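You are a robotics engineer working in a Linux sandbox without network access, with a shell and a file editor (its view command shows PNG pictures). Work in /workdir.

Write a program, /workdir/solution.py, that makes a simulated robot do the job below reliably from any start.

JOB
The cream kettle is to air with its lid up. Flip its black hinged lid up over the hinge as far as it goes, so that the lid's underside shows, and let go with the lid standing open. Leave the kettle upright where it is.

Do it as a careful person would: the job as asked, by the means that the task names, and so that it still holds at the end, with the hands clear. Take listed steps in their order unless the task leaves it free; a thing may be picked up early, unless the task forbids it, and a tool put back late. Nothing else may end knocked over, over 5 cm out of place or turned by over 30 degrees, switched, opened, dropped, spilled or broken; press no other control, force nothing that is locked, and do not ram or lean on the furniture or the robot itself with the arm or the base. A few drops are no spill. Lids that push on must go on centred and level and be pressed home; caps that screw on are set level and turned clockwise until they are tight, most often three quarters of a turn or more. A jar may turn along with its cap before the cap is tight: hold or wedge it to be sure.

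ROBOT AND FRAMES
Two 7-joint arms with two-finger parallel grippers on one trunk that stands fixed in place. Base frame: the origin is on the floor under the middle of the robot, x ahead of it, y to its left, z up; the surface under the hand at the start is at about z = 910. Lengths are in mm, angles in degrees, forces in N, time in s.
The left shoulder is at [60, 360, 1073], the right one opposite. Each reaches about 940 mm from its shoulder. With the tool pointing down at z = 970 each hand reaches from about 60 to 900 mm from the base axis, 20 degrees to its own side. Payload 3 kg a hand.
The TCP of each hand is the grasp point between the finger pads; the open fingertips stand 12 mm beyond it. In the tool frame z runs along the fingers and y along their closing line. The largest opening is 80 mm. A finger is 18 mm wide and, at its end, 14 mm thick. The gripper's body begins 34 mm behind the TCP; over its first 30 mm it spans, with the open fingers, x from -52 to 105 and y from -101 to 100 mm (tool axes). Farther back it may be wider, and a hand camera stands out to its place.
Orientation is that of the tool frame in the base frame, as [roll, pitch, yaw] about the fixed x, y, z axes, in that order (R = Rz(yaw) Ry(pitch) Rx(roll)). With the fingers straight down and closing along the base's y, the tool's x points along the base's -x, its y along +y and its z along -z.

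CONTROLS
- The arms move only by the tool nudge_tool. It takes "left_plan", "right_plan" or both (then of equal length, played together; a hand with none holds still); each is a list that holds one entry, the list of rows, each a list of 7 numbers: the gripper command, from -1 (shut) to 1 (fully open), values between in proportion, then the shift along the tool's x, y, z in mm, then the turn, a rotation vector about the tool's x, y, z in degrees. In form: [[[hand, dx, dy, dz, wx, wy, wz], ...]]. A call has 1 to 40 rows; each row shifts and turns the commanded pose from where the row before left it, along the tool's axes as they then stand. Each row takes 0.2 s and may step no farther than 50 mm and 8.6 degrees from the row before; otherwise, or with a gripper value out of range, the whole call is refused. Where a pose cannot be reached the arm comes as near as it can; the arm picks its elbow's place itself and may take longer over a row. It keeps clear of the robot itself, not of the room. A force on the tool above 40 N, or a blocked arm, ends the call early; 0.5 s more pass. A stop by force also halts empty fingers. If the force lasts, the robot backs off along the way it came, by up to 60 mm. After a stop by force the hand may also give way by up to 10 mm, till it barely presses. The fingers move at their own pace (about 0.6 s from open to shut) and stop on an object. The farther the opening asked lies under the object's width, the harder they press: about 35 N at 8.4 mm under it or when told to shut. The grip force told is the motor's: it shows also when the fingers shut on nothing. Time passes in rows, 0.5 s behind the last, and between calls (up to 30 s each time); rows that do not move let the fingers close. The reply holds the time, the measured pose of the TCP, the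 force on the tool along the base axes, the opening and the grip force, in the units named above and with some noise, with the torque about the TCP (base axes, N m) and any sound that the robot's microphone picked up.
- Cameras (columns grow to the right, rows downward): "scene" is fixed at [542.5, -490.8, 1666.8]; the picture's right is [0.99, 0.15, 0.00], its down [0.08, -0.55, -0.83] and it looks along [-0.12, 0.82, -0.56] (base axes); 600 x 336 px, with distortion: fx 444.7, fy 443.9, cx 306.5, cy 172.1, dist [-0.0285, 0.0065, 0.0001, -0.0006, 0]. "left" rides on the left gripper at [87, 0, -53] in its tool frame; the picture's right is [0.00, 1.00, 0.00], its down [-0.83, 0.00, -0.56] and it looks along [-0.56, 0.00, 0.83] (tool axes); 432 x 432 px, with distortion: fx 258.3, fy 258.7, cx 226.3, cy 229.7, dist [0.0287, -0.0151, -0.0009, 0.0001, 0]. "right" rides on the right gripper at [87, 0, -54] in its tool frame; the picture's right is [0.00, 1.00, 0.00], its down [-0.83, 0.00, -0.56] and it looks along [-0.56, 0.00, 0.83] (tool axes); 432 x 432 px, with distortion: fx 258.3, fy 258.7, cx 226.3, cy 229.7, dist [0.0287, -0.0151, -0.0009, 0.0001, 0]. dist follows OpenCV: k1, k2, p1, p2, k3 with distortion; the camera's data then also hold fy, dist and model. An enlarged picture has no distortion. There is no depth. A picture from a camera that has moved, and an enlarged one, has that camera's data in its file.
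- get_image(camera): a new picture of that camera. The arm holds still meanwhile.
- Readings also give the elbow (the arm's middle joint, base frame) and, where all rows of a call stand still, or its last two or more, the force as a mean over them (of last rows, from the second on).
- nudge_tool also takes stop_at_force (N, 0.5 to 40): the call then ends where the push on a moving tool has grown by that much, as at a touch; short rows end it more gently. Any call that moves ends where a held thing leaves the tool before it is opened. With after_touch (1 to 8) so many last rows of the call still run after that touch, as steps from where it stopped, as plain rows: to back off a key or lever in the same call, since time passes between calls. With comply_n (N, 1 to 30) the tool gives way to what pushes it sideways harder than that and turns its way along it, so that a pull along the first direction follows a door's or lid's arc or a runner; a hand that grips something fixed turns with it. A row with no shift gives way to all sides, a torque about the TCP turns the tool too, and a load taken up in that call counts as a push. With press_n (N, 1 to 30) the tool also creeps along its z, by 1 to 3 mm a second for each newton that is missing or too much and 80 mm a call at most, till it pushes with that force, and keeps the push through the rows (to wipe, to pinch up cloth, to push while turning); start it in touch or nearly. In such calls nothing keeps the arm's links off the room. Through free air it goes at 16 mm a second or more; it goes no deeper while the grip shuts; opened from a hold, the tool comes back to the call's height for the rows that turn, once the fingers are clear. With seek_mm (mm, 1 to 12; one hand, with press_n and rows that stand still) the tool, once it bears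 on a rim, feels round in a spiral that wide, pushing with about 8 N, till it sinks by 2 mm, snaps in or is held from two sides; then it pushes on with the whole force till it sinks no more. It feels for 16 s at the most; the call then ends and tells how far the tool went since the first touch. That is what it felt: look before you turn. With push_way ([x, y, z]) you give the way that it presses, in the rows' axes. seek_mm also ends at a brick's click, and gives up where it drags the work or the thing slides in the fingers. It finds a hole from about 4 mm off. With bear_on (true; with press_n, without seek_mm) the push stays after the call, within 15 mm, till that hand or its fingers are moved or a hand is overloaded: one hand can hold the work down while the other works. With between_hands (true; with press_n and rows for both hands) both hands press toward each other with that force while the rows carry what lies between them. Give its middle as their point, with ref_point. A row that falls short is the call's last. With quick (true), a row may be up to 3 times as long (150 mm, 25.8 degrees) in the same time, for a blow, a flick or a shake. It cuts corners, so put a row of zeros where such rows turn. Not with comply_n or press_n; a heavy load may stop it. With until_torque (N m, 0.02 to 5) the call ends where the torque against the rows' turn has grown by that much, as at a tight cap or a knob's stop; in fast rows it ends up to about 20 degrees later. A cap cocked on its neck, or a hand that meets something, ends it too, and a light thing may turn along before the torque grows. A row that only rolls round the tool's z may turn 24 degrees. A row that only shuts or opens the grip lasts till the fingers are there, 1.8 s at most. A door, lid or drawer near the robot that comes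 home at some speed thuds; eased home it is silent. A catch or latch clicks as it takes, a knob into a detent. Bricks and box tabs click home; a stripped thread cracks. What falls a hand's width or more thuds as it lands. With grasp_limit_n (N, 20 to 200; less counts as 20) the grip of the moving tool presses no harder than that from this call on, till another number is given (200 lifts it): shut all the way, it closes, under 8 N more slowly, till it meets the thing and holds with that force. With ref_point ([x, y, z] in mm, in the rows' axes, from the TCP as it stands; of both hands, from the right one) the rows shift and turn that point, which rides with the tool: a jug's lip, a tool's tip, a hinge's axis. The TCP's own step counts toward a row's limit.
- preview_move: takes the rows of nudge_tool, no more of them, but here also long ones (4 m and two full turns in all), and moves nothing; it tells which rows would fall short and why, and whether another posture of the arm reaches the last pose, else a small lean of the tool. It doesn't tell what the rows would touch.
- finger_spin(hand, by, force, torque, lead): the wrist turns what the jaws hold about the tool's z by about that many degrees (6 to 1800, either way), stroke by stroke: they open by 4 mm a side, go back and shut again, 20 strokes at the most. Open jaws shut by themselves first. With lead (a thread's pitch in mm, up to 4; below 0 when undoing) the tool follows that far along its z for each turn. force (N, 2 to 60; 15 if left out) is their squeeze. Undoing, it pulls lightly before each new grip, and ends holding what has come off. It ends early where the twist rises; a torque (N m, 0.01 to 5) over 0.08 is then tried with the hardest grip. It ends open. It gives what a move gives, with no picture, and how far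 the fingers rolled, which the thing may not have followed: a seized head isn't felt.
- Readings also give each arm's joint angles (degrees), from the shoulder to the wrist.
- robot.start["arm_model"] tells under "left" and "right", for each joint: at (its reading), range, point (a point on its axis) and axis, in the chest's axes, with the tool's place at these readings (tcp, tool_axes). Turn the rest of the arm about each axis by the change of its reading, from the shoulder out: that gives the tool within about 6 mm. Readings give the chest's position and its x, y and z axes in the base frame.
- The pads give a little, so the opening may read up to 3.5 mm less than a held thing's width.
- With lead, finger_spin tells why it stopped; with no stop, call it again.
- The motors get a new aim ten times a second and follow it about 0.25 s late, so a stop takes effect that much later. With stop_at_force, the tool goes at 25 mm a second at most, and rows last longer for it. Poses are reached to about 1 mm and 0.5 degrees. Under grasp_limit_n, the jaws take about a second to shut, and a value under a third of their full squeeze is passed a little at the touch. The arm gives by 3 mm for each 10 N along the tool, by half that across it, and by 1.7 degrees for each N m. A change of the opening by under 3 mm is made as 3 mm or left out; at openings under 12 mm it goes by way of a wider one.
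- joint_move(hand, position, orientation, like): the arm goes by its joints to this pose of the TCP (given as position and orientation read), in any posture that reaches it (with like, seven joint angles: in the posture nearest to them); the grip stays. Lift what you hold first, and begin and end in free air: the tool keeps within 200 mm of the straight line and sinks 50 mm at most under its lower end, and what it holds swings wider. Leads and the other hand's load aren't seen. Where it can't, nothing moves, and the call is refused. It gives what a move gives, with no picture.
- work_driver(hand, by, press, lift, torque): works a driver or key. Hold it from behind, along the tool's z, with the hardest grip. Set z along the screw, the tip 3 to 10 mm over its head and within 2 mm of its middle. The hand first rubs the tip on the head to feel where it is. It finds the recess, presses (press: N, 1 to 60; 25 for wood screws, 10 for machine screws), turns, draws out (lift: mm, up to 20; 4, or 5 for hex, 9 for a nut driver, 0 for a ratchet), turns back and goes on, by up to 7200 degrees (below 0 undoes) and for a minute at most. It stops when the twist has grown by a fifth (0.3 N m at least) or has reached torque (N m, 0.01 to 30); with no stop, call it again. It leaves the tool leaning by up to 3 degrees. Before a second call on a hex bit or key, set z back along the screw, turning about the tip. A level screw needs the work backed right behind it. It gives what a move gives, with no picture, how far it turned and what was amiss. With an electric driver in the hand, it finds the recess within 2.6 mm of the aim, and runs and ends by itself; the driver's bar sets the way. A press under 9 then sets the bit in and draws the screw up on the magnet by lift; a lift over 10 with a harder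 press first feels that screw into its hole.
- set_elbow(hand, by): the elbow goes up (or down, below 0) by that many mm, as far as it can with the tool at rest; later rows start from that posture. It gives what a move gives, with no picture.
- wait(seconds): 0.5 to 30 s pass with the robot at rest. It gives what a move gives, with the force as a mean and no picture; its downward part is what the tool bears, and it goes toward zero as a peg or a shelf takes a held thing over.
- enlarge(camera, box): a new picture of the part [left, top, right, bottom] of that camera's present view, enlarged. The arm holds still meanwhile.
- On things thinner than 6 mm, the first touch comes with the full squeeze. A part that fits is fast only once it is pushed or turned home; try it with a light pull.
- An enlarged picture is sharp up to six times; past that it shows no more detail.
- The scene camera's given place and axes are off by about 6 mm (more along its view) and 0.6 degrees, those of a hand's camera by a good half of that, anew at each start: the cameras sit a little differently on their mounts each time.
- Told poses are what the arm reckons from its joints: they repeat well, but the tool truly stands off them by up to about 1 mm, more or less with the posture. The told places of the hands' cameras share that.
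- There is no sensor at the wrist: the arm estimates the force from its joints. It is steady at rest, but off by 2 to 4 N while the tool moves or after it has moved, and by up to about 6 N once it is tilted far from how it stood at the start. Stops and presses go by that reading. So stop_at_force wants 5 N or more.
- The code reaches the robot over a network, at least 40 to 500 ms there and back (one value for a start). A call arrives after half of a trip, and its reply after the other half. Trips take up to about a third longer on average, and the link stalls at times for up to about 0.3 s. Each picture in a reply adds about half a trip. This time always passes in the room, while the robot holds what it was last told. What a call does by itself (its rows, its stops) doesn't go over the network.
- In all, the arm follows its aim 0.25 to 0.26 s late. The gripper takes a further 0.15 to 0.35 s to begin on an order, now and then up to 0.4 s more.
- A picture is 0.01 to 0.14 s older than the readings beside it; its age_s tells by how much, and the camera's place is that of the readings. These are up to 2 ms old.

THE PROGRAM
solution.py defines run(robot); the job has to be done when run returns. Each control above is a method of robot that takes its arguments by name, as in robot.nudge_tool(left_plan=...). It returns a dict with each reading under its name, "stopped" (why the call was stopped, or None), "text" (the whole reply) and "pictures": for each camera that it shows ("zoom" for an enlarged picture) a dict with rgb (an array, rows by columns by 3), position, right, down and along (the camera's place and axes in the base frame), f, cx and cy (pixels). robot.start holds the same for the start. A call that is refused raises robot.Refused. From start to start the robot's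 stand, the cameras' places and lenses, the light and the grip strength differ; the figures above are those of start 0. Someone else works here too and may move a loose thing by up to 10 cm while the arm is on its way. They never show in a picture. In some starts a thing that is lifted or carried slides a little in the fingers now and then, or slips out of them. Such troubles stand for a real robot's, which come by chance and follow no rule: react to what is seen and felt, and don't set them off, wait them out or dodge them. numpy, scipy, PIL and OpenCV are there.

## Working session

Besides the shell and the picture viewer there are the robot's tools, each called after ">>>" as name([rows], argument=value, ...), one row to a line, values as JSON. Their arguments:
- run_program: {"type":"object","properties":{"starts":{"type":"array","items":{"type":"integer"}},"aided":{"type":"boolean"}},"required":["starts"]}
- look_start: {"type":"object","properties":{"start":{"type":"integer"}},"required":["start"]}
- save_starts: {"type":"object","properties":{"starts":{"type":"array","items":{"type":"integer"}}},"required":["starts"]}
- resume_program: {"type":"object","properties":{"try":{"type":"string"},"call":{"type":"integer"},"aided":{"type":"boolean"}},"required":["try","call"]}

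Start 0 reads:
t: 0.0
left_position: [499.9, 234.4, 1390.7]
left_orientation: [180.0, -0.1, 179.9]
left_wrist_force: [0.0, 0.0, 0.0]
left_wrist_torque: [0.0, 0.0, 0.0]
left_width: 80.0
left_finger_force: 0.1
left_joint angles: [9.5, -9.1, 5.5, 80.6, 0.9, 108.5, 15.1]
left_elbow: [88.9, 347.0, 1397.9]
right_position: [463.7, -142.1, 1348.6]
right_orientation: [-180.0, 0.0, -180.0]
right_wrist_force: [0.0, 0.0, 0.0]
right_wrist_torque: [0.0, 0.0, 0.0]
right_width: 80.0
right_finger_force: 0.0
right_joint angles: [17.8, -12.9, 8.7, 91.5, 2.0, 101.3, 26.6]
right_elbow: [63.9, -345.8, 1399.1]
chest position: [-0.2, 0.1, 1072.7]
chest axes: [[1.0, 0.0, 0.0], [0.0, 1.0, 0.0], [0.0, 0.0, 1.0]]
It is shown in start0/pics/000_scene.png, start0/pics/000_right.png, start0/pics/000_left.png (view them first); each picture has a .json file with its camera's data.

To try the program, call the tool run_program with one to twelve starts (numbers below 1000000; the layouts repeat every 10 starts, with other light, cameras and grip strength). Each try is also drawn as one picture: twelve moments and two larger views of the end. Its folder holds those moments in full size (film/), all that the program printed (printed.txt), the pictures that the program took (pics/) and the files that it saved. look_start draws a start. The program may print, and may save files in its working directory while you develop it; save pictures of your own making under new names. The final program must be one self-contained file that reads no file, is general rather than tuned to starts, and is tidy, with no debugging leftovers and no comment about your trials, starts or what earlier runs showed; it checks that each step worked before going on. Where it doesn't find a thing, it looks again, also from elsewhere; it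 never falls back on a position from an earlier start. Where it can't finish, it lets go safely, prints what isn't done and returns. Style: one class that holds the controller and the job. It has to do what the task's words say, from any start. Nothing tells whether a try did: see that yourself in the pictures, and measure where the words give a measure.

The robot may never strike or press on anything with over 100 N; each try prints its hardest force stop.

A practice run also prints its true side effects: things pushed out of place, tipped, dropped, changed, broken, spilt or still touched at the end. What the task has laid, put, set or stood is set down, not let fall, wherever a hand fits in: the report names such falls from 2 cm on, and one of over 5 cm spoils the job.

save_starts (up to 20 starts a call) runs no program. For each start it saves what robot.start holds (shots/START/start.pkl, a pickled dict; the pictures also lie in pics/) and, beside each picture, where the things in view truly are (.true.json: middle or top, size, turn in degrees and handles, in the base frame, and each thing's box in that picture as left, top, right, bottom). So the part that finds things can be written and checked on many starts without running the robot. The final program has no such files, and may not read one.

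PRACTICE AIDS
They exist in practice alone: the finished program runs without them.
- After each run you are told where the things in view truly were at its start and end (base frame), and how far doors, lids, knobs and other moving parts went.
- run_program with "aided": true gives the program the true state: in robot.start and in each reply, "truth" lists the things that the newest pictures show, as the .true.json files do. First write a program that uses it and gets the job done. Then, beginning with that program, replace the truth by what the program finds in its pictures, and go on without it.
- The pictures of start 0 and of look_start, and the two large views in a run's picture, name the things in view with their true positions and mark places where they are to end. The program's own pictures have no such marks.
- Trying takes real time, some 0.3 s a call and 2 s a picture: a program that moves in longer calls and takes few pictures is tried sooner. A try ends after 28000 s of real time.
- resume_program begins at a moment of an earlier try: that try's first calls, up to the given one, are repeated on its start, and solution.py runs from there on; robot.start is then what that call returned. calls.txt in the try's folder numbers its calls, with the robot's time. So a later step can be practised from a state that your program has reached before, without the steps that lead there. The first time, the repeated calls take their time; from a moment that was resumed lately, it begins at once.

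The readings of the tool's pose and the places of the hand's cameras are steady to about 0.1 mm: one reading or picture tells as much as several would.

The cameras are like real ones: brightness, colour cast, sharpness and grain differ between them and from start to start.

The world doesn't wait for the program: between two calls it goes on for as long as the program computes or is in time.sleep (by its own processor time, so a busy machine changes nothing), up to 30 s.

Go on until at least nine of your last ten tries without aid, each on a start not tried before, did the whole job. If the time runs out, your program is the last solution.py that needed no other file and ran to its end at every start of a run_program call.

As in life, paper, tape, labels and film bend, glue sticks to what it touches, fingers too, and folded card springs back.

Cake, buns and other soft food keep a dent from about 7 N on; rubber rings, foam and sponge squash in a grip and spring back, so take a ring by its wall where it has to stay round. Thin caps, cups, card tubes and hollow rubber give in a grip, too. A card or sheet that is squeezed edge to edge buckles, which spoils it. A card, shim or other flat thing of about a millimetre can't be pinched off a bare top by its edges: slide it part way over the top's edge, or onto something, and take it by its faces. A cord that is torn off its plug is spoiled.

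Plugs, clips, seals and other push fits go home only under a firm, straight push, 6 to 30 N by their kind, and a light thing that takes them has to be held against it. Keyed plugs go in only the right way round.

```bash
cd /workdir; ls -laR . | head -50; cat start0/pics/*.json
```

```text
.:
total 16
drwxr-xr-x  4 agent agent 4096 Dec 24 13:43 .
drwxr-xr-x 22 root  root  4096 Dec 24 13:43 ..
drwxr-xr-x  2 agent agent 4096 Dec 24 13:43 pics
drwxr-xr-x  3 agent agent 4096 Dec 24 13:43 start0

./pics:
total 8
drwxr-xr-x 2 agent agent 4096 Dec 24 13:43 .
drwxr-xr-x 4 agent agent 4096 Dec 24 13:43 ..

./start0:
total 12
drwxr-xr-x 3 agent agent 4096 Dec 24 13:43 .
drwxr-xr-x 4 agent agent 4096 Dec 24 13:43 ..
drwxr-xr-x 2 agent agent 4096 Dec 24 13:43 pics

./start0/pics:
total 816
drwxr-xr-x 2 agent agent   4096 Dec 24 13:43 .
drwxr-xr-x 3 agent agent   4096 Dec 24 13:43 ..
-rw-r--r-- 1 agent agent    274 Jan  1  1970 000_left.json
-rw-r--r-- 1 agent agent 285901 Jan  1  1970 000_left.png
-rw-r--r-- 1 agent agent    271 Jan  1  1970 000_right.json
-rw-r--r-- 1 agent agent 292045 Jan  1  1970 000_right.png
-rw-r--r-- 1 agent agent    273 Jan  1  1970 000_scene.json
-rw-r--r-- 1 agent agent 232047 Jan  1  1970 000_scene.png
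{"position": [413.6, 234.4, 1444.1], "right": [0.0018, 1.0, -0.0002], "down": [0.8273, -0.0014, 0.5617], "along": [0.5617, -0.0012, -0.8273], "f": 258.3, "cx": 226.3, "cy": 229.7, "fy": 258.7, "dist": [0.0287, -0.0151, -0.0009, 0.0001, 0], "model": "radial", "age_s": 0.031}{"position": [377.6, -141.8, 1402.2], "right": [-0.0004, 1.0, -0.0003], "down": [0.8267, 0.0005, 0.5627], "along": [0.5627, 0.0, -0.8267], "f": 258.3, "cx": 226.3, "cy": 229.7, "fy": 258.7, "dist": [0.0287, -0.0151, -0.0009, 0.0001, 0], "model": "radial", "age_s": 0.029}{"position": [542.5, -490.8, 1666.8], "right": [0.9893, 0.146, 0.0], "down": [0.0819, -0.5548, -0.828], "along": [-0.1209, 0.8191, -0.5608], "f": 444.7, "cx": 306.5, "cy": 172.1, "fy": 443.9, "dist": [-0.0285, 0.0065, 0.0001, -0.0006, 0], "model": "radial", "age_s": 0.038}
```

View /workdir/start0/pics/000_scene.png

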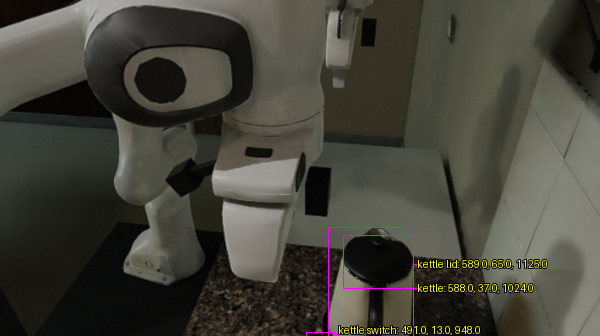

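View /workdir/start0/pics/000_right.png

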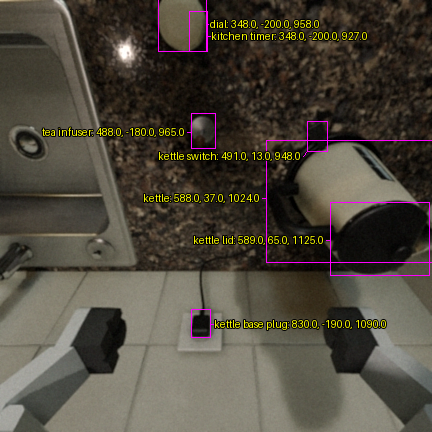

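View /workdir/start0/pics/000_left.png

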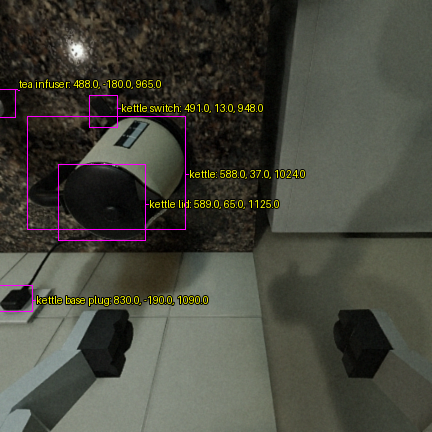

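>>> save_starts(starts=[0,1,2,3,4,5,6,7,8,9,10,11,12,13,14,15,16,17,18,19])

```text
shots/0: start.pkl, pics/000_scene.true.json, pics/000_right.true.json, pics/000_left.true.json
shots/1: start.pkl, pics/000_scene.true.json, pics/000_right.true.json, pics/000_left.true.json
shots/2: start.pkl, pics/000_scene.true.json, pics/000_right.true.json, pics/000_left.true.json
shots/3: start.pkl, pics/000_scene.true.json, pics/000_right.true.json, pics/000_left.true.json
shots/4: start.pkl, pics/000_scene.true.json, pics/000_right.true.json, pics/000_left.true.json
shots/5: start.pkl, pics/000_scene.true.json, pics/000_right.true.json, pics/000_left.true.json
shots/6: start.pkl, pics/000_scene.true.json, pics/000_right.true.json, pics/000_left.true.json
shots/7: start.pkl, pics/000_scene.true.json, pics/000_right.true.json, pics/000_left.true.json
shots/8: start.pkl, pics/000_scene.true.json, pics/000_right.true.json, pics/000_left.true.json
shots/9: start.pkl, pics/000_scene.true.json, pics/000_right.true.json, pics/000_left.true.json
shots/10: start.pkl, pics/000_scene.true.json, pics/000_right.true.json, pics/000_left.true.json
shots/11: start.pkl, pics/000_scene.true.json, pics/000_right.true.json, pics/000_left.true.json
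shots/12: start.pkl, pics/000_scene.true.json, pics/000_right.true.json, pics/000_left.true.json
shots/13: start.pkl, pics/000_scene.true.json, pics/000_right.true.json, pics/000_left.true.json
shots/14: start.pkl, pics/000_scene.true.json, pics/000_right.true.json, pics/000_left.true.json
shots/15: start.pkl, pics/000_scene.true.json, pics/000_right.true.json, pics/000_left.true.json
shots/16: start.pkl, pics/000_scene.true.json, pics/000_right.true.json, pics/000_left.true.json
shots/17: start.pkl, pics/000_scene.true.json, pics/000_right.true.json, pics/000_left.true.json
shots/18: start.pkl, pics/000_scene.true.json, pics/000_right.true.json, pics/000_left.true.json
shots/19: start.pkl, pics/000_scene.true.json, pics/000_right.true.json, pics/000_left.true.json
```

```bash
cd /workdir; ls -R shots | head -40; cat shots/0/pics/*.true.json; nproc; free -g; python3 -c "import cv2,scipy,numpy;print(cv2.__version__,scipy.__version__,numpy.__version__)"; pip list 2>/dev/null
```

```text
shots:
0
1
10
11
12
13
14
15
16
17
18
19
2
3
4
5
6
7
8
9

shots/0:
pics
start.pkl

shots/0/pics:
000_left.json
000_left.png
000_left.true.json
000_right.json
000_right.png
000_right.true.json
000_scene.json
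000_scene.png
000_scene.true.json

shots/1:
pics
start.pkl
{"time_s": 0.0, "things": [{"name": "kettle lid", "centre": [589.0, 65.0, 1125.0], "handles": [[588.0, 81.0, 1148.0]], "moves": "turns", "axis": [1.0, 0.0, 0.0], "pivot": [588.0, 6.0, 1125.0], "now": -0.0, "shut_open": [0.0, 82.0], "box": [58, 164, 145, 240]}, {"name": "dial", "centre": [348.0, -200.0, 958.0], "moves": "turns", "axis": [0.0, 0.0, -1.0], "pivot": [348.0, -200.0, 949.0], "now": 0.0, "shut_open": [0.0, 355.0]}, {"name": "tea infuser", "centre": [488.0, -180.0, 965.0], "size": [42.0, 42.0, 110.0], "yaw": 90.0, "tilt": 0, "foot_top_z": [910.0, 1020.0], "box": [-4, 89, 15, 117]}, {"name": "kettle", "centre": [588.0, 37.0, 1024.0], "size": [219.0, 156.0, 196.0], "yaw": -90.0, "tilt": 0, "foot_top_z": [926.0, 1122.0], "handles": [[588.0, -57.0, 1039.0]], "box": [27, 116, 185, 229]}, {"name": "kettle switch", "centre": [491.0, 13.0, 948.0], "handles": [[487.0, 10.0, 952.0]], "moves": "turns", "axis": [0.5, -0.87, 0.0], "pivot": [525.0, 32.0, 948.0], "now": 0.0, "shut_open": [0.0, 14.0], "box": [89, 95, 117, 127]}, {"name": "kitchen timer", "centre": [348.0, -200.0, 927.0], "size": [62.0, 62.0, 34.0], "yaw": -90.0, "tilt": 0, "foot_top_z": [910.0, 944.0]}, {"name": "kettle base plug", "centre": [830.0, -190.0, 1090.0], "size": [36.0, 40.0, 43.0], "yaw": -90.0, "tilt": 90, "foot_top_z": [1070.0, 1110.0], "box": [-1, 285, 32, 311]}]}{"time_s": 0.0, "things": [{"name": "kettle lid", "centre": [589.0, 65.0, 1125.0], "handles": [[588.0, 81.0, 1148.0]], "moves": "turns", "axis": [1.0, 0.0, 0.0], "pivot": [588.0, 6.0, 1125.0], "now": -0.0, "shut_open": [0.0, 82.0], "box": [330, 202, 429, 275]}, {"name": "dial", "centre": [348.0, -200.0, 958.0], "moves": "turns", "axis": [0.0, 0.0, -1.0], "pivot": [348.0, -200.0,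 949.0], "now": 0.0, "shut_open": [0.0, 355.0], "box": [158, -2, 206, 51]}, {"name": "tea infuser", "centre": [488.0, -180.0, 965.0], "size": [42.0, 42.0, 110.0], "yaw": 90.0, "tilt": 0, "foot_top_z": [910.0, 1020.0], "box": [191, 113, 215, 148]}, {"name": "kettle", "centre": [588.0, 37.0, 1024.0], "size": [219.0, 156.0, 196.0], "yaw": -90.0, "tilt": 0, "foot_top_z": [926.0, 1122.0], "handles": [[588.0, -57.0, 1039.0]], "box": [266, 140, 443, 262]}, {"name": "kettle switch", "centre": [491.0, 13.0, 948.0], "handles": [[487.0, 10.0, 952.0]], "moves": "turns", "axis": [0.5, -0.87, 0.0], "pivot": [525.0, 32.0, 948.0], "now": 0.0, "shut_open": [0.0, 14.0], "box": [307, 121, 327, 151]}, {"name": "kitchen timer", "centre": [348.0, -200.0, 927.0], "size": [62.0, 62.0, 34.0], "yaw": -90.0, "tilt": 0, "foot_top_z": [910.0, 944.0], "box": [189, 11, 207, 51]}, {"name": "kettle base plug", "centre": [830.0, -190.0, 1090.0], "size": [36.0, 40.0, 43.0], "yaw": -90.0, "tilt": 90, "foot_top_z": [1070.0, 1110.0], "box": [191, 309, 210, 337]}]}{"time_s": 0.0, "things": [{"name": "kettle lid", "centre": [589.0, 65.0, 1125.0], "handles": [[588.0, 81.0, 1148.0]], "moves": "turns", "axis": [1.0, 0.0, 0.0], "pivot": [588.0, 6.0, 1125.0], "now": -0.0, "shut_open": [0.0, 82.0], "box": [343, 235, 413, 288]}, {"name": "dial", "centre": [348.0, -200.0, 958.0], "moves": "turns", "axis": [0.0, 0.0, -1.0], "pivot": [348.0, -200.0, 949.0], "now": 0.0, "shut_open": [0.0, 355.0]}, {"name": "tea infuser", "centre": [488.0, -180.0, 965.0], "size": [42.0, 42.0, 110.0], "yaw": 90.0, "tilt": 0, "foot_top_z": [910.0, 1020.0]}, {"name": "kettle", "centre": [588.0, 37.0, 1024.0], "size": [219.0, 156.0, 196.0], "yaw": -90.0, "tilt": 0, "foot_top_z": [926.0, 1122.0], "handles": [[588.0, -57.0, 1039.0]], "box": [328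, 227, 413, 347]}, {"name": "kettle switch", "centre": [491.0, 13.0, 948.0], "handles": [[487.0, 10.0, 952.0]], "moves": "turns", "axis": [0.5, -0.87, 0.0], "pivot": [525.0, 32.0, 948.0], "now": 0.0, "shut_open": [0.0, 14.0], "box": [306, 332, 334, 347]}, {"name": "kitchen timer", "centre": [348.0, -200.0, 927.0], "size": [62.0, 62.0, 34.0], "yaw": -90.0, "tilt": 0, "foot_top_z": [910.0, 944.0]}, {"name": "kettle base plug", "centre": [830.0, -190.0, 1090.0], "size": [36.0, 40.0, 43.0], "yaw": -90.0, "tilt": 90, "foot_top_z": [1070.0, 1110.0]}]}2
               total        used        free      shared  buff/cache   available
Mem:               3           0           3           0           0           3
Swap:              0           0           0
4.12.0 1.16.1 2.3.5
```

```bash
cd /workdir; cat > ov.py <<'E'
import json,pickle,numpy as np,cv2
for s in range(20):
    st=pickle.load(open(f'shots/{s}/start.pkl','rb'))
    T=json.load(open(f'shots/{s}/pics/000_scene.true.json'))['things']
    print(s,st['left_position'],st['left_orientation'],st['right_position'],st['right_orientation'],st['pictures']['scene']['position'])
    for t in T:
        if t['name'] in('kettle','kettle lid'): print('   ',{k:v for k,v in t.items() if k not in('box','moves','tilt')})
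    print('     ',[(t['name'],t['centre']) for t in T if t['name'] not in('kettle','kettle lid')])
print(st.keys()); print(st['text']); print(st['arm_model'])
for g in range(4):
    rows=[]
    for s in range(g*5,g*5+5):
        st=pickle.load(open(f'shots/{s}/start.pkl','rb'))
        ims=[st['pictures'][c]['rgb'] for c in('scene','left','right')]
        ims=[cv2.resize(i,(int(i.shape[1]*336/i.shape[0]),336)) for i in ims]
        rows.append(np.hstack(ims))
    cv2.imwrite(f'ov{g}.png',np.vstack(rows)[:,:,::-1])
E
python3 ov.py
```

```text
0 [499.9, 234.4, 1390.7] [180.0, -0.1, 179.9] [463.7, -142.1, 1348.6] [-180.0, 0.0, -180.0] [ 542.5 -490.8 1666.8]
    {'name': 'kettle lid', 'centre': [589.0, 65.0, 1125.0], 'handles': [[588.0, 81.0, 1148.0]], 'axis': [1.0, 0.0, 0.0], 'pivot': [588.0, 6.0, 1125.0], 'now': -0.0, 'shut_open': [0.0, 82.0]}
    {'name': 'kettle', 'centre': [588.0, 37.0, 1024.0], 'size': [219.0, 156.0, 196.0], 'yaw': -90.0, 'foot_top_z': [926.0, 1122.0], 'handles': [[588.0, -57.0, 1039.0]]}
      [('dial', [348.0, -200.0, 958.0]), ('tea infuser', [488.0, -180.0, 965.0]), ('kettle switch', [491.0, 13.0, 948.0]), ('kitchen timer', [348.0, -200.0, 927.0]), ('kettle base plug', [830.0, -190.0, 1090.0])]
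1 [461.1, 150.3, 1380.9] [-180.0, 0.0, -180.0] [459.7, -154.8, 1360.6] [180.0, 0.0, -180.0] [ 448.4 -501.3 1703.9]
    {'name': 'kettle lid', 'centre': [589.0, 15.0, 1125.0], 'handles': [[588.0, 31.0, 1148.0]], 'axis': [1.0, 0.0, 0.0], 'pivot': [588.0, -44.0, 1125.0], 'now': -0.0, 'shut_open': [0.0, 82.0]}
    {'name': 'kettle', 'centre': [588.0, -13.0, 1024.0], 'size': [219.0, 156.0, 196.0], 'yaw': -90.0, 'foot_top_z': [926.0, 1122.0], 'handles': [[588.0, -107.0, 1039.0]]}
      [('dial', [348.0, -250.0, 958.0]), ('kettle switch', [491.0, -37.0, 948.0]), ('tea infuser', [488.0, -230.0, 965.0])]
2 [472.9, 109.3, 1355.2] [179.9, 0.0, -179.9] [445.9, -190.3, 1409.5] [-179.9, -0.1, -179.9] [ 407.4 -609.9 1599.1]
    {'name': 'kettle lid', 'centre': [589.0, -35.0, 1125.0], 'handles': [[588.0, -19.0, 1148.0]], 'axis': [1.0, 0.0, 0.0], 'pivot': [588.0, -93.0, 1125.0], 'now': -0.0, 'shut_open': [0.0, 82.0]}
    {'name': 'kettle', 'centre': [588.0, -63.0, 1024.0], 'size': [219.0, 156.0, 196.0], 'yaw': -90.0, 'foot_top_z': [926.0, 1122.0], 'handles': [[588.0, -157.0, 1039.0]]}
      []
3 [449.2, 295.3, 1401.2] [180.0, 0.0, -180.0] [456.3, -162.5, 1390.6] [-179.9, 0.0, -179.9] [ 584.1 -532.1 1631.5]
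    {'name': 'kettle lid', 'centre': [589.0, 65.0, 1125.0], 'handles': [[588.0, 81.0, 1148.0]], 'axis': [1.0, 0.0, 0.0], 'pivot': [588.0, 6.0, 1125.0], 'now': -0.0, 'shut_open': [0.0, 82.0]}
      [('dial', [348.0, -200.0, 958.0])]
4 [493.5, 224.3, 1384.1] [-180.0, 0.0, -180.0] [450.0, -182.0, 1402.0] [180.0, 0.0, 180.0] [ 507.6 -459.5 1763.5]
    {'name': 'kettle lid', 'centre': [589.0, 15.0, 1125.0], 'handles': [[588.0, 31.0, 1148.0]], 'axis': [1.0, 0.0, 0.0], 'pivot': [588.0, -44.0, 1125.0], 'now': -0.0, 'shut_open': [0.0, 82.0]}
      [('canister', [728.0, -320.0, 1727.0])]
5 [548.8, 235.6, 1350.7] [180.0, 0.0, -179.8] [517.5, -214.1, 1366.3] [-180.0, 0.0, 180.0] [ 677.1  483.8 1746.3]
    {'name': 'kettle lid', 'centre': [589.0, -35.0, 1125.0], 'handles': [[588.0, -19.0, 1148.0]], 'axis': [1.0, 0.0, 0.0], 'pivot': [588.0, -94.0, 1125.0], 'now': -0.0, 'shut_open': [0.0, 82.0]}
    {'name': 'kettle', 'centre': [588.0, -63.0, 1024.0], 'size': [219.0, 156.0, 196.0], 'yaw': -90.0, 'foot_top_z': [926.0, 1122.0], 'handles': [[588.0, -157.0, 1039.0]]}
      [('kettle base plug', [830.0, -290.0, 1090.0]), ('tea infuser', [488.0, -280.0, 965.0]), ('kettle switch', [491.0, -87.0, 948.0])]
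6 [373.0, 171.4, 1436.2] [-180.0, 0.0, 180.0] [325.0, -84.9, 1426.8] [179.8, -0.1, 179.9] [ 465.8 -543.  1622.1]
    {'name': 'kettle lid', 'centre': [589.0, 65.0, 1125.0], 'handles': [[588.0, 81.0, 1148.0]], 'axis': [1.0, 0.0, 0.0], 'pivot': [588.0, 6.0, 1125.0], 'now': -0.0, 'shut_open': [0.0, 82.0]}
      []
7 [536.2, 194.2, 1345.1] [-179.9, 0.1, -179.9] [377.8, -160.7, 1436.9] [-180.0, 0.1, -179.8] [ 551.1 -547.1 1678.1]
    {'name': 'kettle lid', 'centre': [589.0, 15.0, 1125.0], 'handles': [[588.0, 31.0, 1148.0]], 'axis': [1.0, 0.0, 0.0], 'pivot': [588.0, -43.0, 1125.0], 'now': -0.0, 'shut_open': [0.0, 82.0]}
    {'name': 'kettle', 'centre': [588.0, -13.0, 1024.0], 'size': [219.0, 156.0, 196.0], 'yaw': -90.0, 'foot_top_z': [926.0, 1122.0], 'handles': [[588.0, -107.0, 1039.0]]}
      []
8 [449.6, 181.8, 1330.0] [179.9, 0.0, 179.9] [414.3, -251.7, 1433.6] [-180.0, -0.1, -180.0] [ 418.  -618.8 1688.9]
    {'name': 'kettle lid', 'centre': [589.0, -35.0, 1125.0], 'handles': [[588.0, -19.0, 1148.0]], 'axis': [1.0, 0.0, 0.0], 'pivot': [588.0, -94.0, 1125.0], 'now': -0.0, 'shut_open': [0.0, 82.0]}
    {'name': 'kettle', 'centre': [588.0, -63.0, 1024.0], 'size': [219.0, 156.0, 196.0], 'yaw': -90.0, 'foot_top_z': [926.0, 1122.0], 'handles': [[588.0, -157.0, 1039.0]]}
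      []
9 [426.7, 230.6, 1346.0] [-180.0, 0.0, -180.0] [321.8, -95.6, 1439.0] [-180.0, 0.0, 180.0] [ 513.7 -444.8 1766.6]
    {'name': 'kettle lid', 'centre': [589.0, 65.0, 1125.0], 'handles': [[588.0, 81.0, 1148.0]], 'axis': [1.0, 0.0, 0.0], 'pivot': [588.0, 6.0, 1125.0], 'now': -0.0, 'shut_open': [0.0, 82.0]}
    {'name': 'kettle', 'centre': [588.0, 37.0, 1024.0], 'size': [219.0, 156.0, 196.0], 'yaw': -90.0, 'foot_top_z': [926.0, 1122.0], 'handles': [[588.0, -57.0, 1039.0]]}
      []
10 [442.1, 277.8, 1330.6] [-180.0, 0.0, 180.0] [520.4, -207.4, 1359.1] [180.0, 0.0, -180.0] [ 721.3  534.1 1711.8]
    {'name': 'kettle lid', 'centre': [589.0, 65.0, 1125.0], 'handles': [[588.0, 81.0, 1148.0]], 'axis': [1.0, 0.0, 0.0], 'pivot': [588.0, 7.0, 1125.0], 'now': -0.0, 'shut_open': [0.0, 82.0]}
    {'name': 'kettle', 'centre': [588.0, 37.0, 1024.0], 'size': [219.0, 156.0, 196.0], 'yaw': -90.0, 'foot_top_z': [926.0, 1122.0], 'handles': [[588.0, -57.0, 1039.0]]}
      [('kettle base plug', [830.0, -190.0, 1090.0]), ('tea infuser', [488.0, -180.0, 965.0]), ('dial', [348.0, -200.0, 958.0])]
11 [448.1, 185.4, 1406.8] [-180.0, 0.0, 180.0] [511.0, -228.4, 1335.0] [-180.0, 0.0, -180.0] [ 173.   461.7 1674.2]
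    {'name': 'kettle lid', 'centre': [589.0, 15.0, 1125.0], 'handles': [[588.0, 31.0, 1148.0]], 'axis': [1.0, 0.0, 0.0], 'pivot': [588.0, -44.0, 1125.0], 'now': -0.0, 'shut_open': [0.0, 82.0]}
    {'name': 'kettle', 'centre': [588.0, -13.0, 1024.0], 'size': [219.0, 156.0, 196.0], 'yaw': -90.0, 'foot_top_z': [926.0, 1122.0], 'handles': [[588.0, -107.0, 1039.0]]}
      [('kettle base plug', [830.0, -240.0, 1090.0]), ('tea infuser', [488.0, -230.0, 965.0]), ('dial', [348.0, -250.0, 958.0]), ('kettle switch', [491.0, -37.0, 948.0]), ('kitchen timer', [348.0, -250.0, 927.0])]
12 [472.1, 111.8, 1333.6] [180.0, 0.0, -180.0] [416.1, -249.8, 1396.0] [-180.0, 0.0, -180.0] [ 524.3 -574.5 1707.4]
    {'name': 'kettle lid', 'centre': [589.0, -35.0, 1125.0], 'handles': [[588.0, -19.0, 1148.0]], 'axis': [1.0, 0.0, 0.0], 'pivot': [588.0, -93.0, 1125.0], 'now': -0.0, 'shut_open': [0.0, 82.0]}
    {'name': 'kettle', 'centre': [588.0, -63.0, 1024.0], 'size': [219.0, 156.0, 196.0], 'yaw': -90.0, 'foot_top_z': [926.0, 1122.0], 'handles': [[588.0, -157.0, 1039.0]]}
      [('kettle switch', [491.0, -87.0, 948.0]), ('dial', [348.0, -300.0, 958.0])]
13 [463.7, 252.0, 1342.9] [-179.8, -0.2, 179.9] [472.9, -107.7, 1373.2] [179.9, 0.0, 180.0] [ 477.4 -474.  1646.5]
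    {'name': 'kettle lid', 'centre': [589.0, 65.0, 1125.0], 'handles': [[588.0, 81.0, 1148.0]], 'axis': [1.0, 0.0, 0.0], 'pivot': [588.0, 6.0, 1125.0], 'now': -0.0, 'shut_open': [0.0, 82.0]}
    {'name': 'kettle', 'centre': [588.0, 37.0, 1024.0], 'size': [219.0, 156.0, 196.0], 'yaw': -90.0, 'foot_top_z': [926.0, 1122.0], 'handles': [[588.0, -57.0, 1039.0]]}
      [('kettle switch', [491.0, 13.0, 948.0]), ('dial', [348.0, -200.0, 958.0]), ('tea infuser', [488.0, -180.0, 965.0])]
14 [428.3, 227.8, 1416.6] [-180.0, 0.0, -180.0] [451.0, -178.5, 1358.8] [180.0, 0.0, -180.0] [ 102.9 -331.3 1752.2]
    {'name': 'kettle lid', 'centre': [589.0, 15.0, 1125.0], 'handles': [[588.0, 31.0, 1148.0]], 'axis': [1.0, 0.0, 0.0], 'pivot': [588.0, -44.0, 1125.0], 'now': -0.0, 'shut_open': [0.0, 82.0]}
    {'name': 'kettle', 'centre': [588.0, -13.0, 1024.0], 'size': [219.0, 156.0, 196.0], 'yaw': -90.0, 'foot_top_z': [926.0, 1122.0], 'handles': [[588.0, -107.0, 1039.0]]}
      [('dial', [348.0, -250.0, 958.0]), ('tea infuser', [488.0, -230.0, 965.0]), ('kettle switch', [491.0, -37.0, 948.0]), ('kitchen timer', [348.0, -250.0, 927.0])]
15 [380.9, 153.1, 1427.1] [-180.0, 0.0, 180.0] [547.5, -347.9, 1338.4] [-180.0, 0.0, -180.0] [ 628.2  479.3 1724.9]
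    {'name': 'kettle lid', 'centre': [589.0, -35.0, 1125.0], 'handles': [[588.0, -19.0, 1148.0]], 'axis': [1.0, 0.0, 0.0], 'pivot': [588.0, -94.0, 1125.0], 'now': -0.0, 'shut_open': [0.0, 82.0]}
      [('kettle base plug', [830.0, -290.0, 1090.0]), ('tea infuser', [488.0, -280.0, 965.0]), ('dial', [348.0, -300.0, 958.0]), ('tap spout', [700.0, -733.0, 1182.0])]
16 [451.8, 260.8, 1416.6] [180.0, 0.0, 180.0] [394.4, -113.7, 1424.6] [-180.0, -0.1, -180.0] [ 407.9 -445.9 1732.2]
    {'name': 'kettle lid', 'centre': [589.0, 65.0, 1125.0], 'handles': [[588.0, 81.0, 1148.0]], 'axis': [1.0, 0.0, 0.0], 'pivot': [588.0, 7.0, 1125.0], 'now': -0.0, 'shut_open': [0.0, 82.0]}
      []
17 [454.9, 168.4, 1396.1] [-180.0, 0.0, 180.0] [384.6, -144.0, 1418.1] [-180.0, 0.0, 180.0] [ 716.1  393.4 1766.8]
    {'name': 'kettle lid', 'centre': [589.0, 15.0, 1125.0], 'handles': [[588.0, 31.0, 1148.0]], 'axis': [1.0, 0.0, 0.0], 'pivot': [588.0, -43.0, 1125.0], 'now': -0.0, 'shut_open': [0.0, 82.0]}
      []
18 [456.2, 165.2, 1391.2] [180.0, 0.0, -180.0] [437.5, -209.9, 1375.1] [180.0, 0.0, 180.0] [ 421.7 -528.4 1707.1]
    {'name': 'kettle lid', 'centre': [589.0, -35.0, 1125.0], 'handles': [[588.0, -19.0, 1148.0]], 'axis': [1.0, 0.0, 0.0], 'pivot': [588.0, -94.0, 1125.0], 'now': -0.0, 'shut_open': [0.0, 82.0]}
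    {'name': 'kettle', 'centre': [588.0, -63.0, 1024.0], 'size': [219.0, 156.0, 196.0], 'yaw': -90.0, 'foot_top_z': [926.0, 1122.0], 'handles': [[588.0, -157.0, 1039.0]]}
      [('dial', [348.0, -300.0, 958.0]), ('kettle switch', [491.0, -87.0, 948.0]), ('tea infuser', [488.0, -280.0, 965.0])]
19 [476.1, 221.4, 1379.0] [180.0, -0.1, 180.0] [463.4, -144.3, 1380.2] [180.0, 0.0, 179.9] [ 262.9  570.4 1603.5]
    {'name': 'kettle lid', 'centre': [589.0, 65.0, 1125.0], 'handles': [[588.0, 81.0, 1148.0]], 'axis': [1.0, 0.0, 0.0], 'pivot': [588.0, 6.0, 1125.0], 'now': -0.0, 'shut_open': [0.0, 82.0]}
    {'name': 'kettle', 'centre': [588.0, 37.0, 1024.0], 'size': [219.0, 156.0, 196.0], 'yaw': -90.0, 'foot_top_z': [926.0, 1122.0], 'handles': [[588.0, -57.0, 1039.0]]}
      [('dial', [348.0, -200.0, 958.0]), ('tea infuser', [488.0, -180.0, 965.0])]
dict_keys(['stopped', 'text', 't', 'left_position', 'left_orientation', 'left_wrist_force', 'left_wrist_torque', 'left_width', 'left_finger_force', 'left_joint angles', 'left_elbow', 'right_position', 'right_orientation', 'right_wrist_force', 'right_wrist_torque', 'right_width', 'right_finger_force', 'right_joint angles', 'right_elbow', 'chest position', 'chest axes', 'pictures', 'arm_model'])
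t: 0.0
left_position: [476.1, 221.4, 1379.0]
left_orientation: [180.0, -0.1, 180.0]
left_wrist_force: [0.0, 0.0, 0.0]
left_wrist_torque: [0.0, 0.0, 0.0]
left_width: 79.9
left_finger_force: 0.1
left_joint angles: [6.1, -14.0, 9.7, 87.4, 2.4, 106.4, 16.3]
left_elbow: [61.1, 346.1, 1399.0]
right_position: [463.4, -144.3, 1380.2]
right_orientation: [180.0, 0.0, 179.9]
right_wrist_force: [0.0, 0.0, 0.0]
right_wrist_torque: [0.0, 0.0, 0.0]
right_width: 79.9
right_finger_force: 0.1
right_joint angles: [18.4, -10.4, 8.1, 83.7, 1.5, 106.5, 26.9]
right_elbow: [79.1, -342.2, 1399.0]
chest position: [-0.1, -0.1, 1073.0]
chest axes: [[1.0, 0.0, 0.0], [0.0, 1.0, 0.0], [0.0, 0.0, 1.0]]
{'left': {'at': [6.14, -13.96, 9.73, 87.44, 2.41, 106.37, 16.27], 'range': [[-164.0, 164.0], [-99.0, 99.0], [-164.0, 164.0], [6.0, 174.0], [-164.0, 164.0], [-33.0, 179.0], [-209.0, 119.0]], 'point': [[60.0, 360.0, 0.0], [60.0, 360.0, 0.0], [-15.8, 368.2, 306.7], [61.2, 345.9, 326.3], [391.8, 245.7, 513.2], [391.8, 245.7, 513.2], [476.2, 221.1, 406.1]], 'axis': [[0.0, 0.0, -1.0], [0.107, 0.9943, 0.0], [0.2398, -0.0258, -0.9705], [0.2685, 0.9624, 0.0407], [-0.9213, 0.269, -0.2808], [0.2801, 0.96, 0.0004], [0.0009, -0.0007, 1.0]], 'slides': [False, False, False, False, False, False, False], 'tcp': [476.1, 221.2, 306.1], 'tool_axes': [[-1.0, 0.0, 0.0009], [0.0, 1.0, 0.0007], [-0.0009, 0.0007, -1.0]]}, 'right': {'at': [18.44, -10.38, 8.1, 83.7, 1.54, 106.55, 26.89], 'range': [[-164.0, 164.0], [-99.0, 99.0], [-164.0, 164.0], [6.0, 174.0], [-164.0, 164.0], [-33.0, 179.0], [-209.0, 119.0]], 'point': [[60.0, -360.0, 0.0], [60.0, -360.0, 0.0], [6.0, -378.0, 310.8], [78.5, -341.6, 325.5], [385.0, -184.1, 514.1], [385.0, -184.1, 514.1], [463.5, -144.3, 407.2]], 'axis': [[0.0, 0.0, 1.0], [-0.3162, 0.9487, 0.0], [-0.171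, -0.057, 0.9836], [-0.4445, 0.8954, -0.0254], [0.8553, 0.4326, 0.2852], [-0.4515, 0.8923, 0.0004], [0.0002, 0.0005, -1.0]], 'slides': [False, False, False, False, False, False, False], 'tcp': [463.5, -144.3, 307.2], 'tool_axes': [[-1.0, 0.0009, -0.0002], [0.0009, 1.0, 0.0005], [0.0002, 0.0005, -1.0]]}}
```

View /workdir/ov0.png

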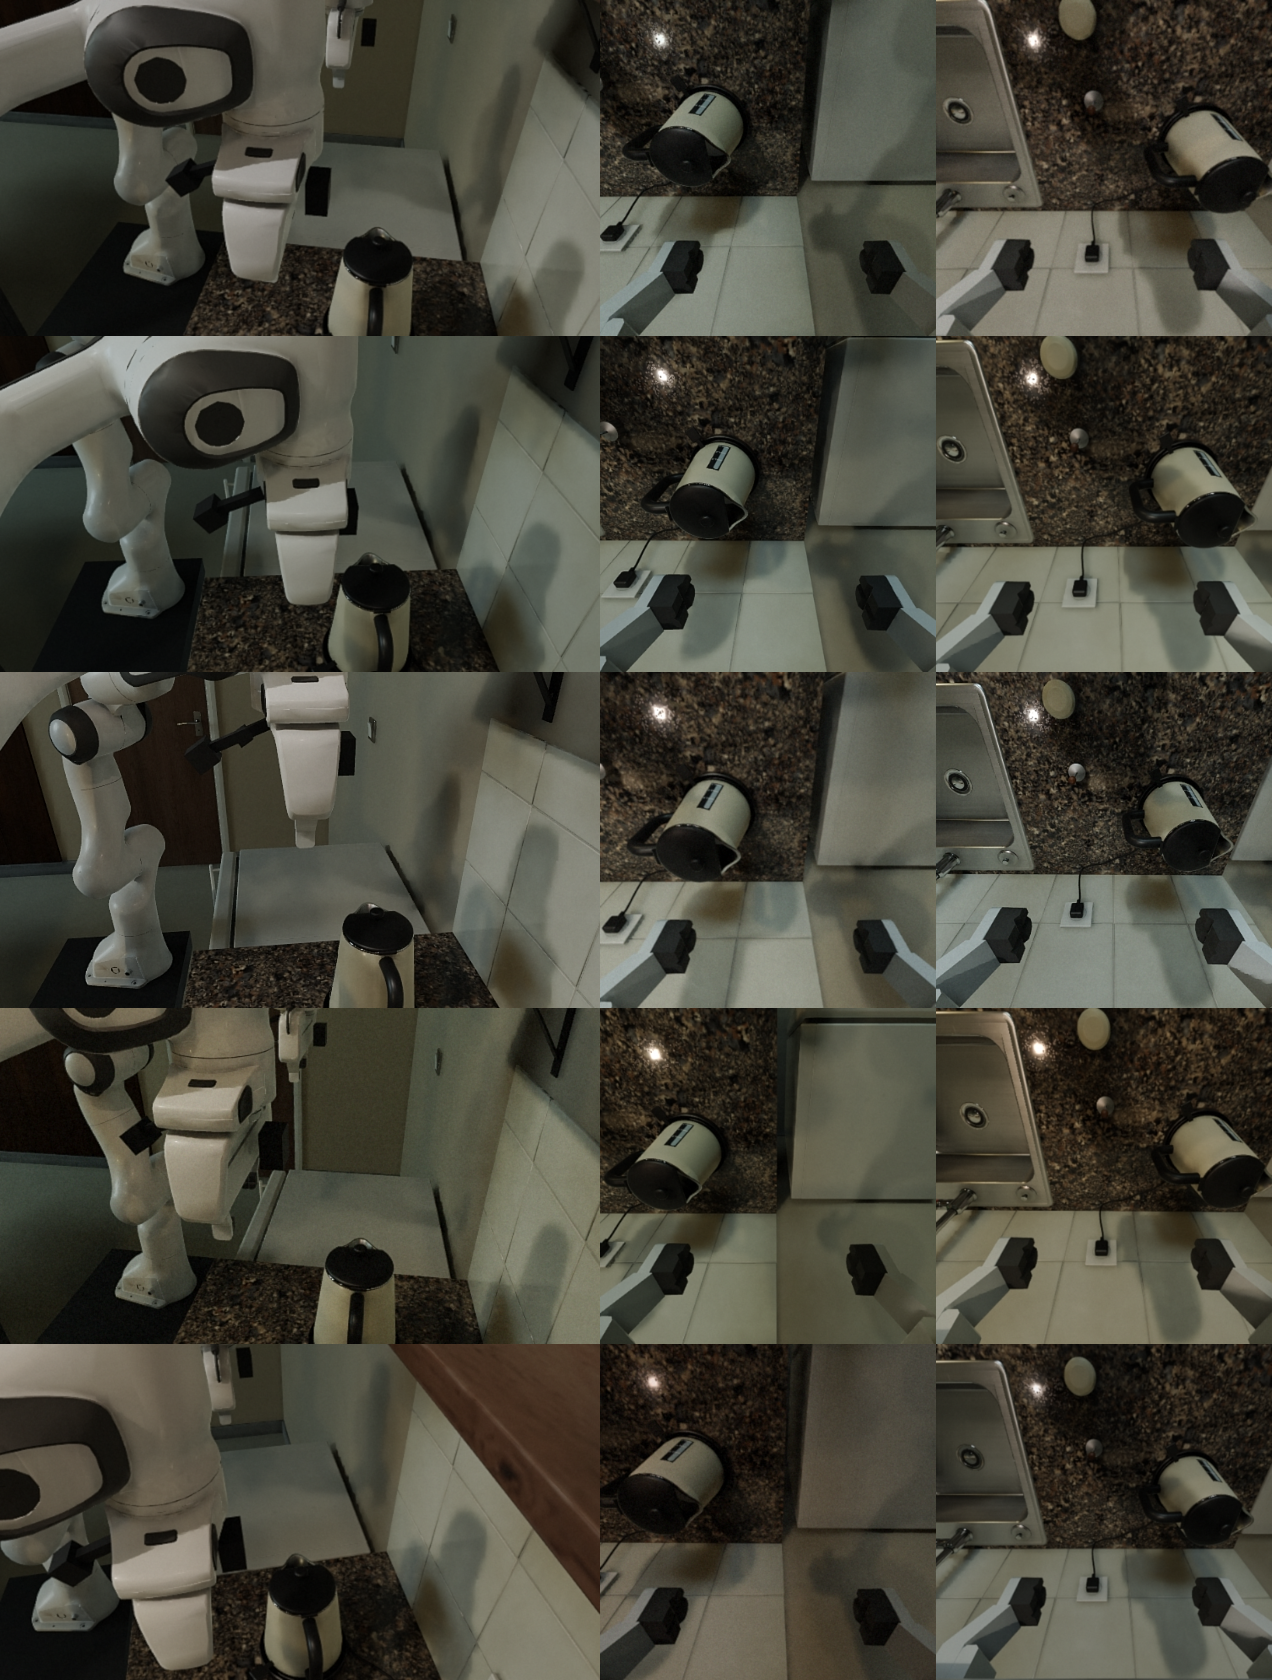

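View /workdir/ov1.png

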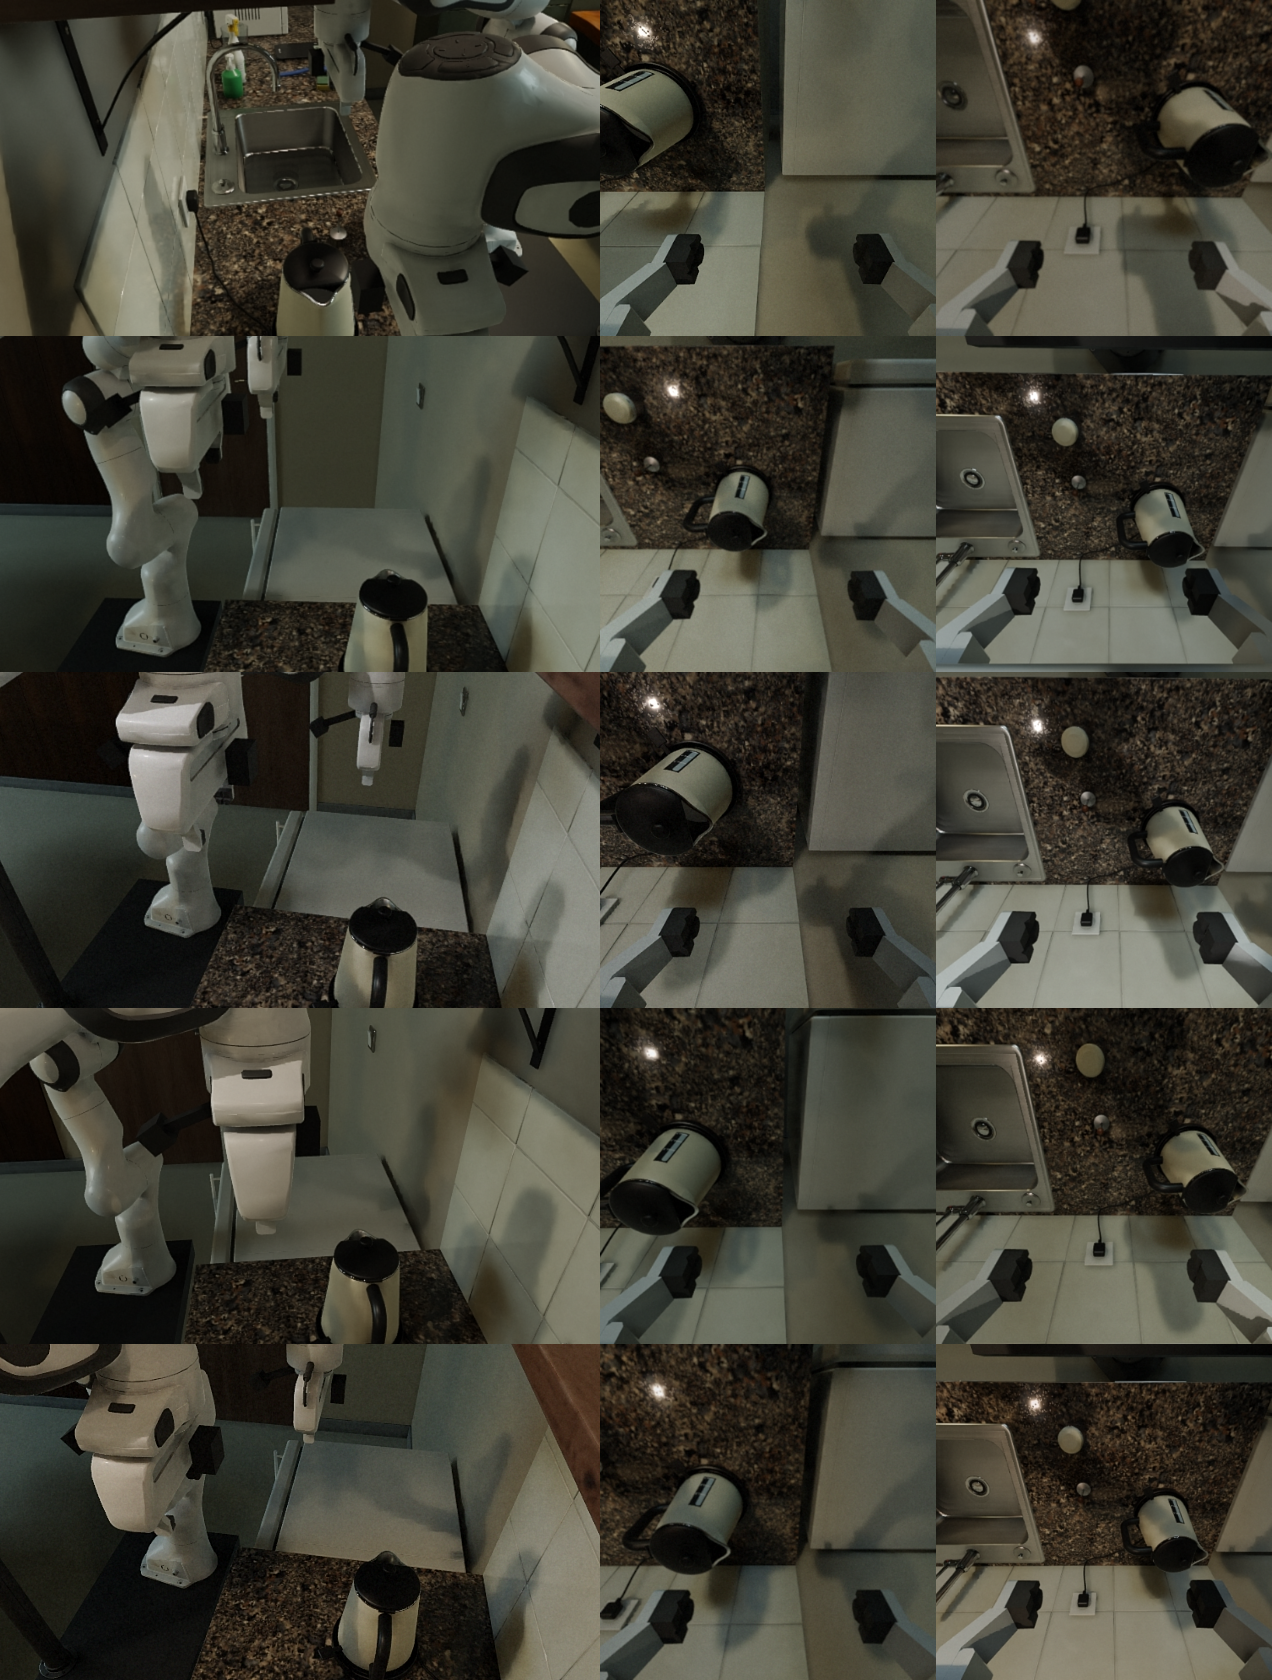

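```bash
cd /workdir; cat > lib.py <<'E'
import numpy as np, cv2, pickle
from scipy.spatial.transform import Rotation as Rot
def unit(v):
    v=np.asarray(v,float); return v/np.linalg.norm(v)
class B:
    def __init__(s,robot):
        s.r=robot; s.last=robot.start; s.n=0
    def pose(s,h):
        return np.array(s.last[h+'_position'],float),Rot.from_euler('xyz',s.last[h+'_orientation'],degrees=True).as_matrix()
    def rows(s,h,poses,g,mm=40,deg=8):
        p,R=s.pose(h); out=[]
        for q,Q in poses:
            q=np.array(q,float)
            w=Rot.from_matrix(R.T@Q).as_rotvec()
            n=max(1,int(np.ceil(max(np.linalg.norm(q-p)/mm,np.degrees(np.linalg.norm(w))/deg))))
            d=(q-p)/n
            for i in range(n):
                out.append([g,*map(float,R.T@d),*map(float,np.degrees(w/n))]); R=R@Rot.from_rotvec(w/n).as_matrix()
            p=q
        return out
    def go(s,h,poses,g=1,mm=40,deg=8,**k):
        rows=s.rows(h,poses,g,mm,deg)
        for i in range(0,len(rows),40):
            s.last=s.r.nudge_tool(**{h+'_plan':[rows[i:i+40]]},**k)
            if s.last['stopped']: print('STOP',s.last['stopped']); break
        L=s.last
        print(h,L['t'],L[h+'_position'],L[h+'_orientation'],'F',L[h+'_wrist_force'],'T',L[h+'_wrist_torque'],'w',L[h+'_width'],L[h+'_finger_force'],L[h+'_joint angles'],list(L['pictures']))
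        return L
    def save(s,name,rep):
        pickle.dump(rep,open(name+'.pkl','wb'))
def frame(z,x):
    z=unit(z); x=np.array(x,float); x=unit(x-z*(x@z)); return np.column_stack([x,np.cross(z,x),z])
E
cat lib.py > solution.py; cat >> solution.py <<'E'
def run(robot):
    b=B(robot)
    T={t['name']:t for t in robot.start['truth']}
    c=np.array(T['kettle lid']['centre'])
    p,R=b.pose('left')
    b.go('left',[([400,380,1380],R)])
    print(b.last['text'])
    p,R=b.pose('right')
    # hand camera looking from above, tool turned
    D=frame([0,0,-1],[0,1,0])
    rows=b.rows('right',[(c+[0,0,130],D)],1)
    print(robot.preview_move(right_plan=[rows])['text'])
    D2=frame([0,0,-1],[0,-1,0])
    rows=b.rows('right',[(c+[0,0,130],D2)],1)
    print(robot.preview_move(right_plan=[rows])['text'])
    b.go('right',[(c+[0,0,110],R)]); b.save('a0',b.last)
    b.save('a0z',robot.enlarge(camera='right',box=[110,60,340,290]))
    b.go('right',[(c+[-110,0,40],frame([1,0,-0.9],[-1,0,0]))]); b.save('a1',b.last)
    b.save('a1z',robot.enlarge(camera='right',box=[110,60,340,290]))
    b.go('right',[(c+[0,0,130],R),(c+[0,16,110],D)]); b.save('a2',b.last)
    b.save('a2z',robot.enlarge(camera='right',box=[110,60,340,290]))
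    b.save('a3',robot.get_image(camera='scene'))
E
```

```text
(no output)
```

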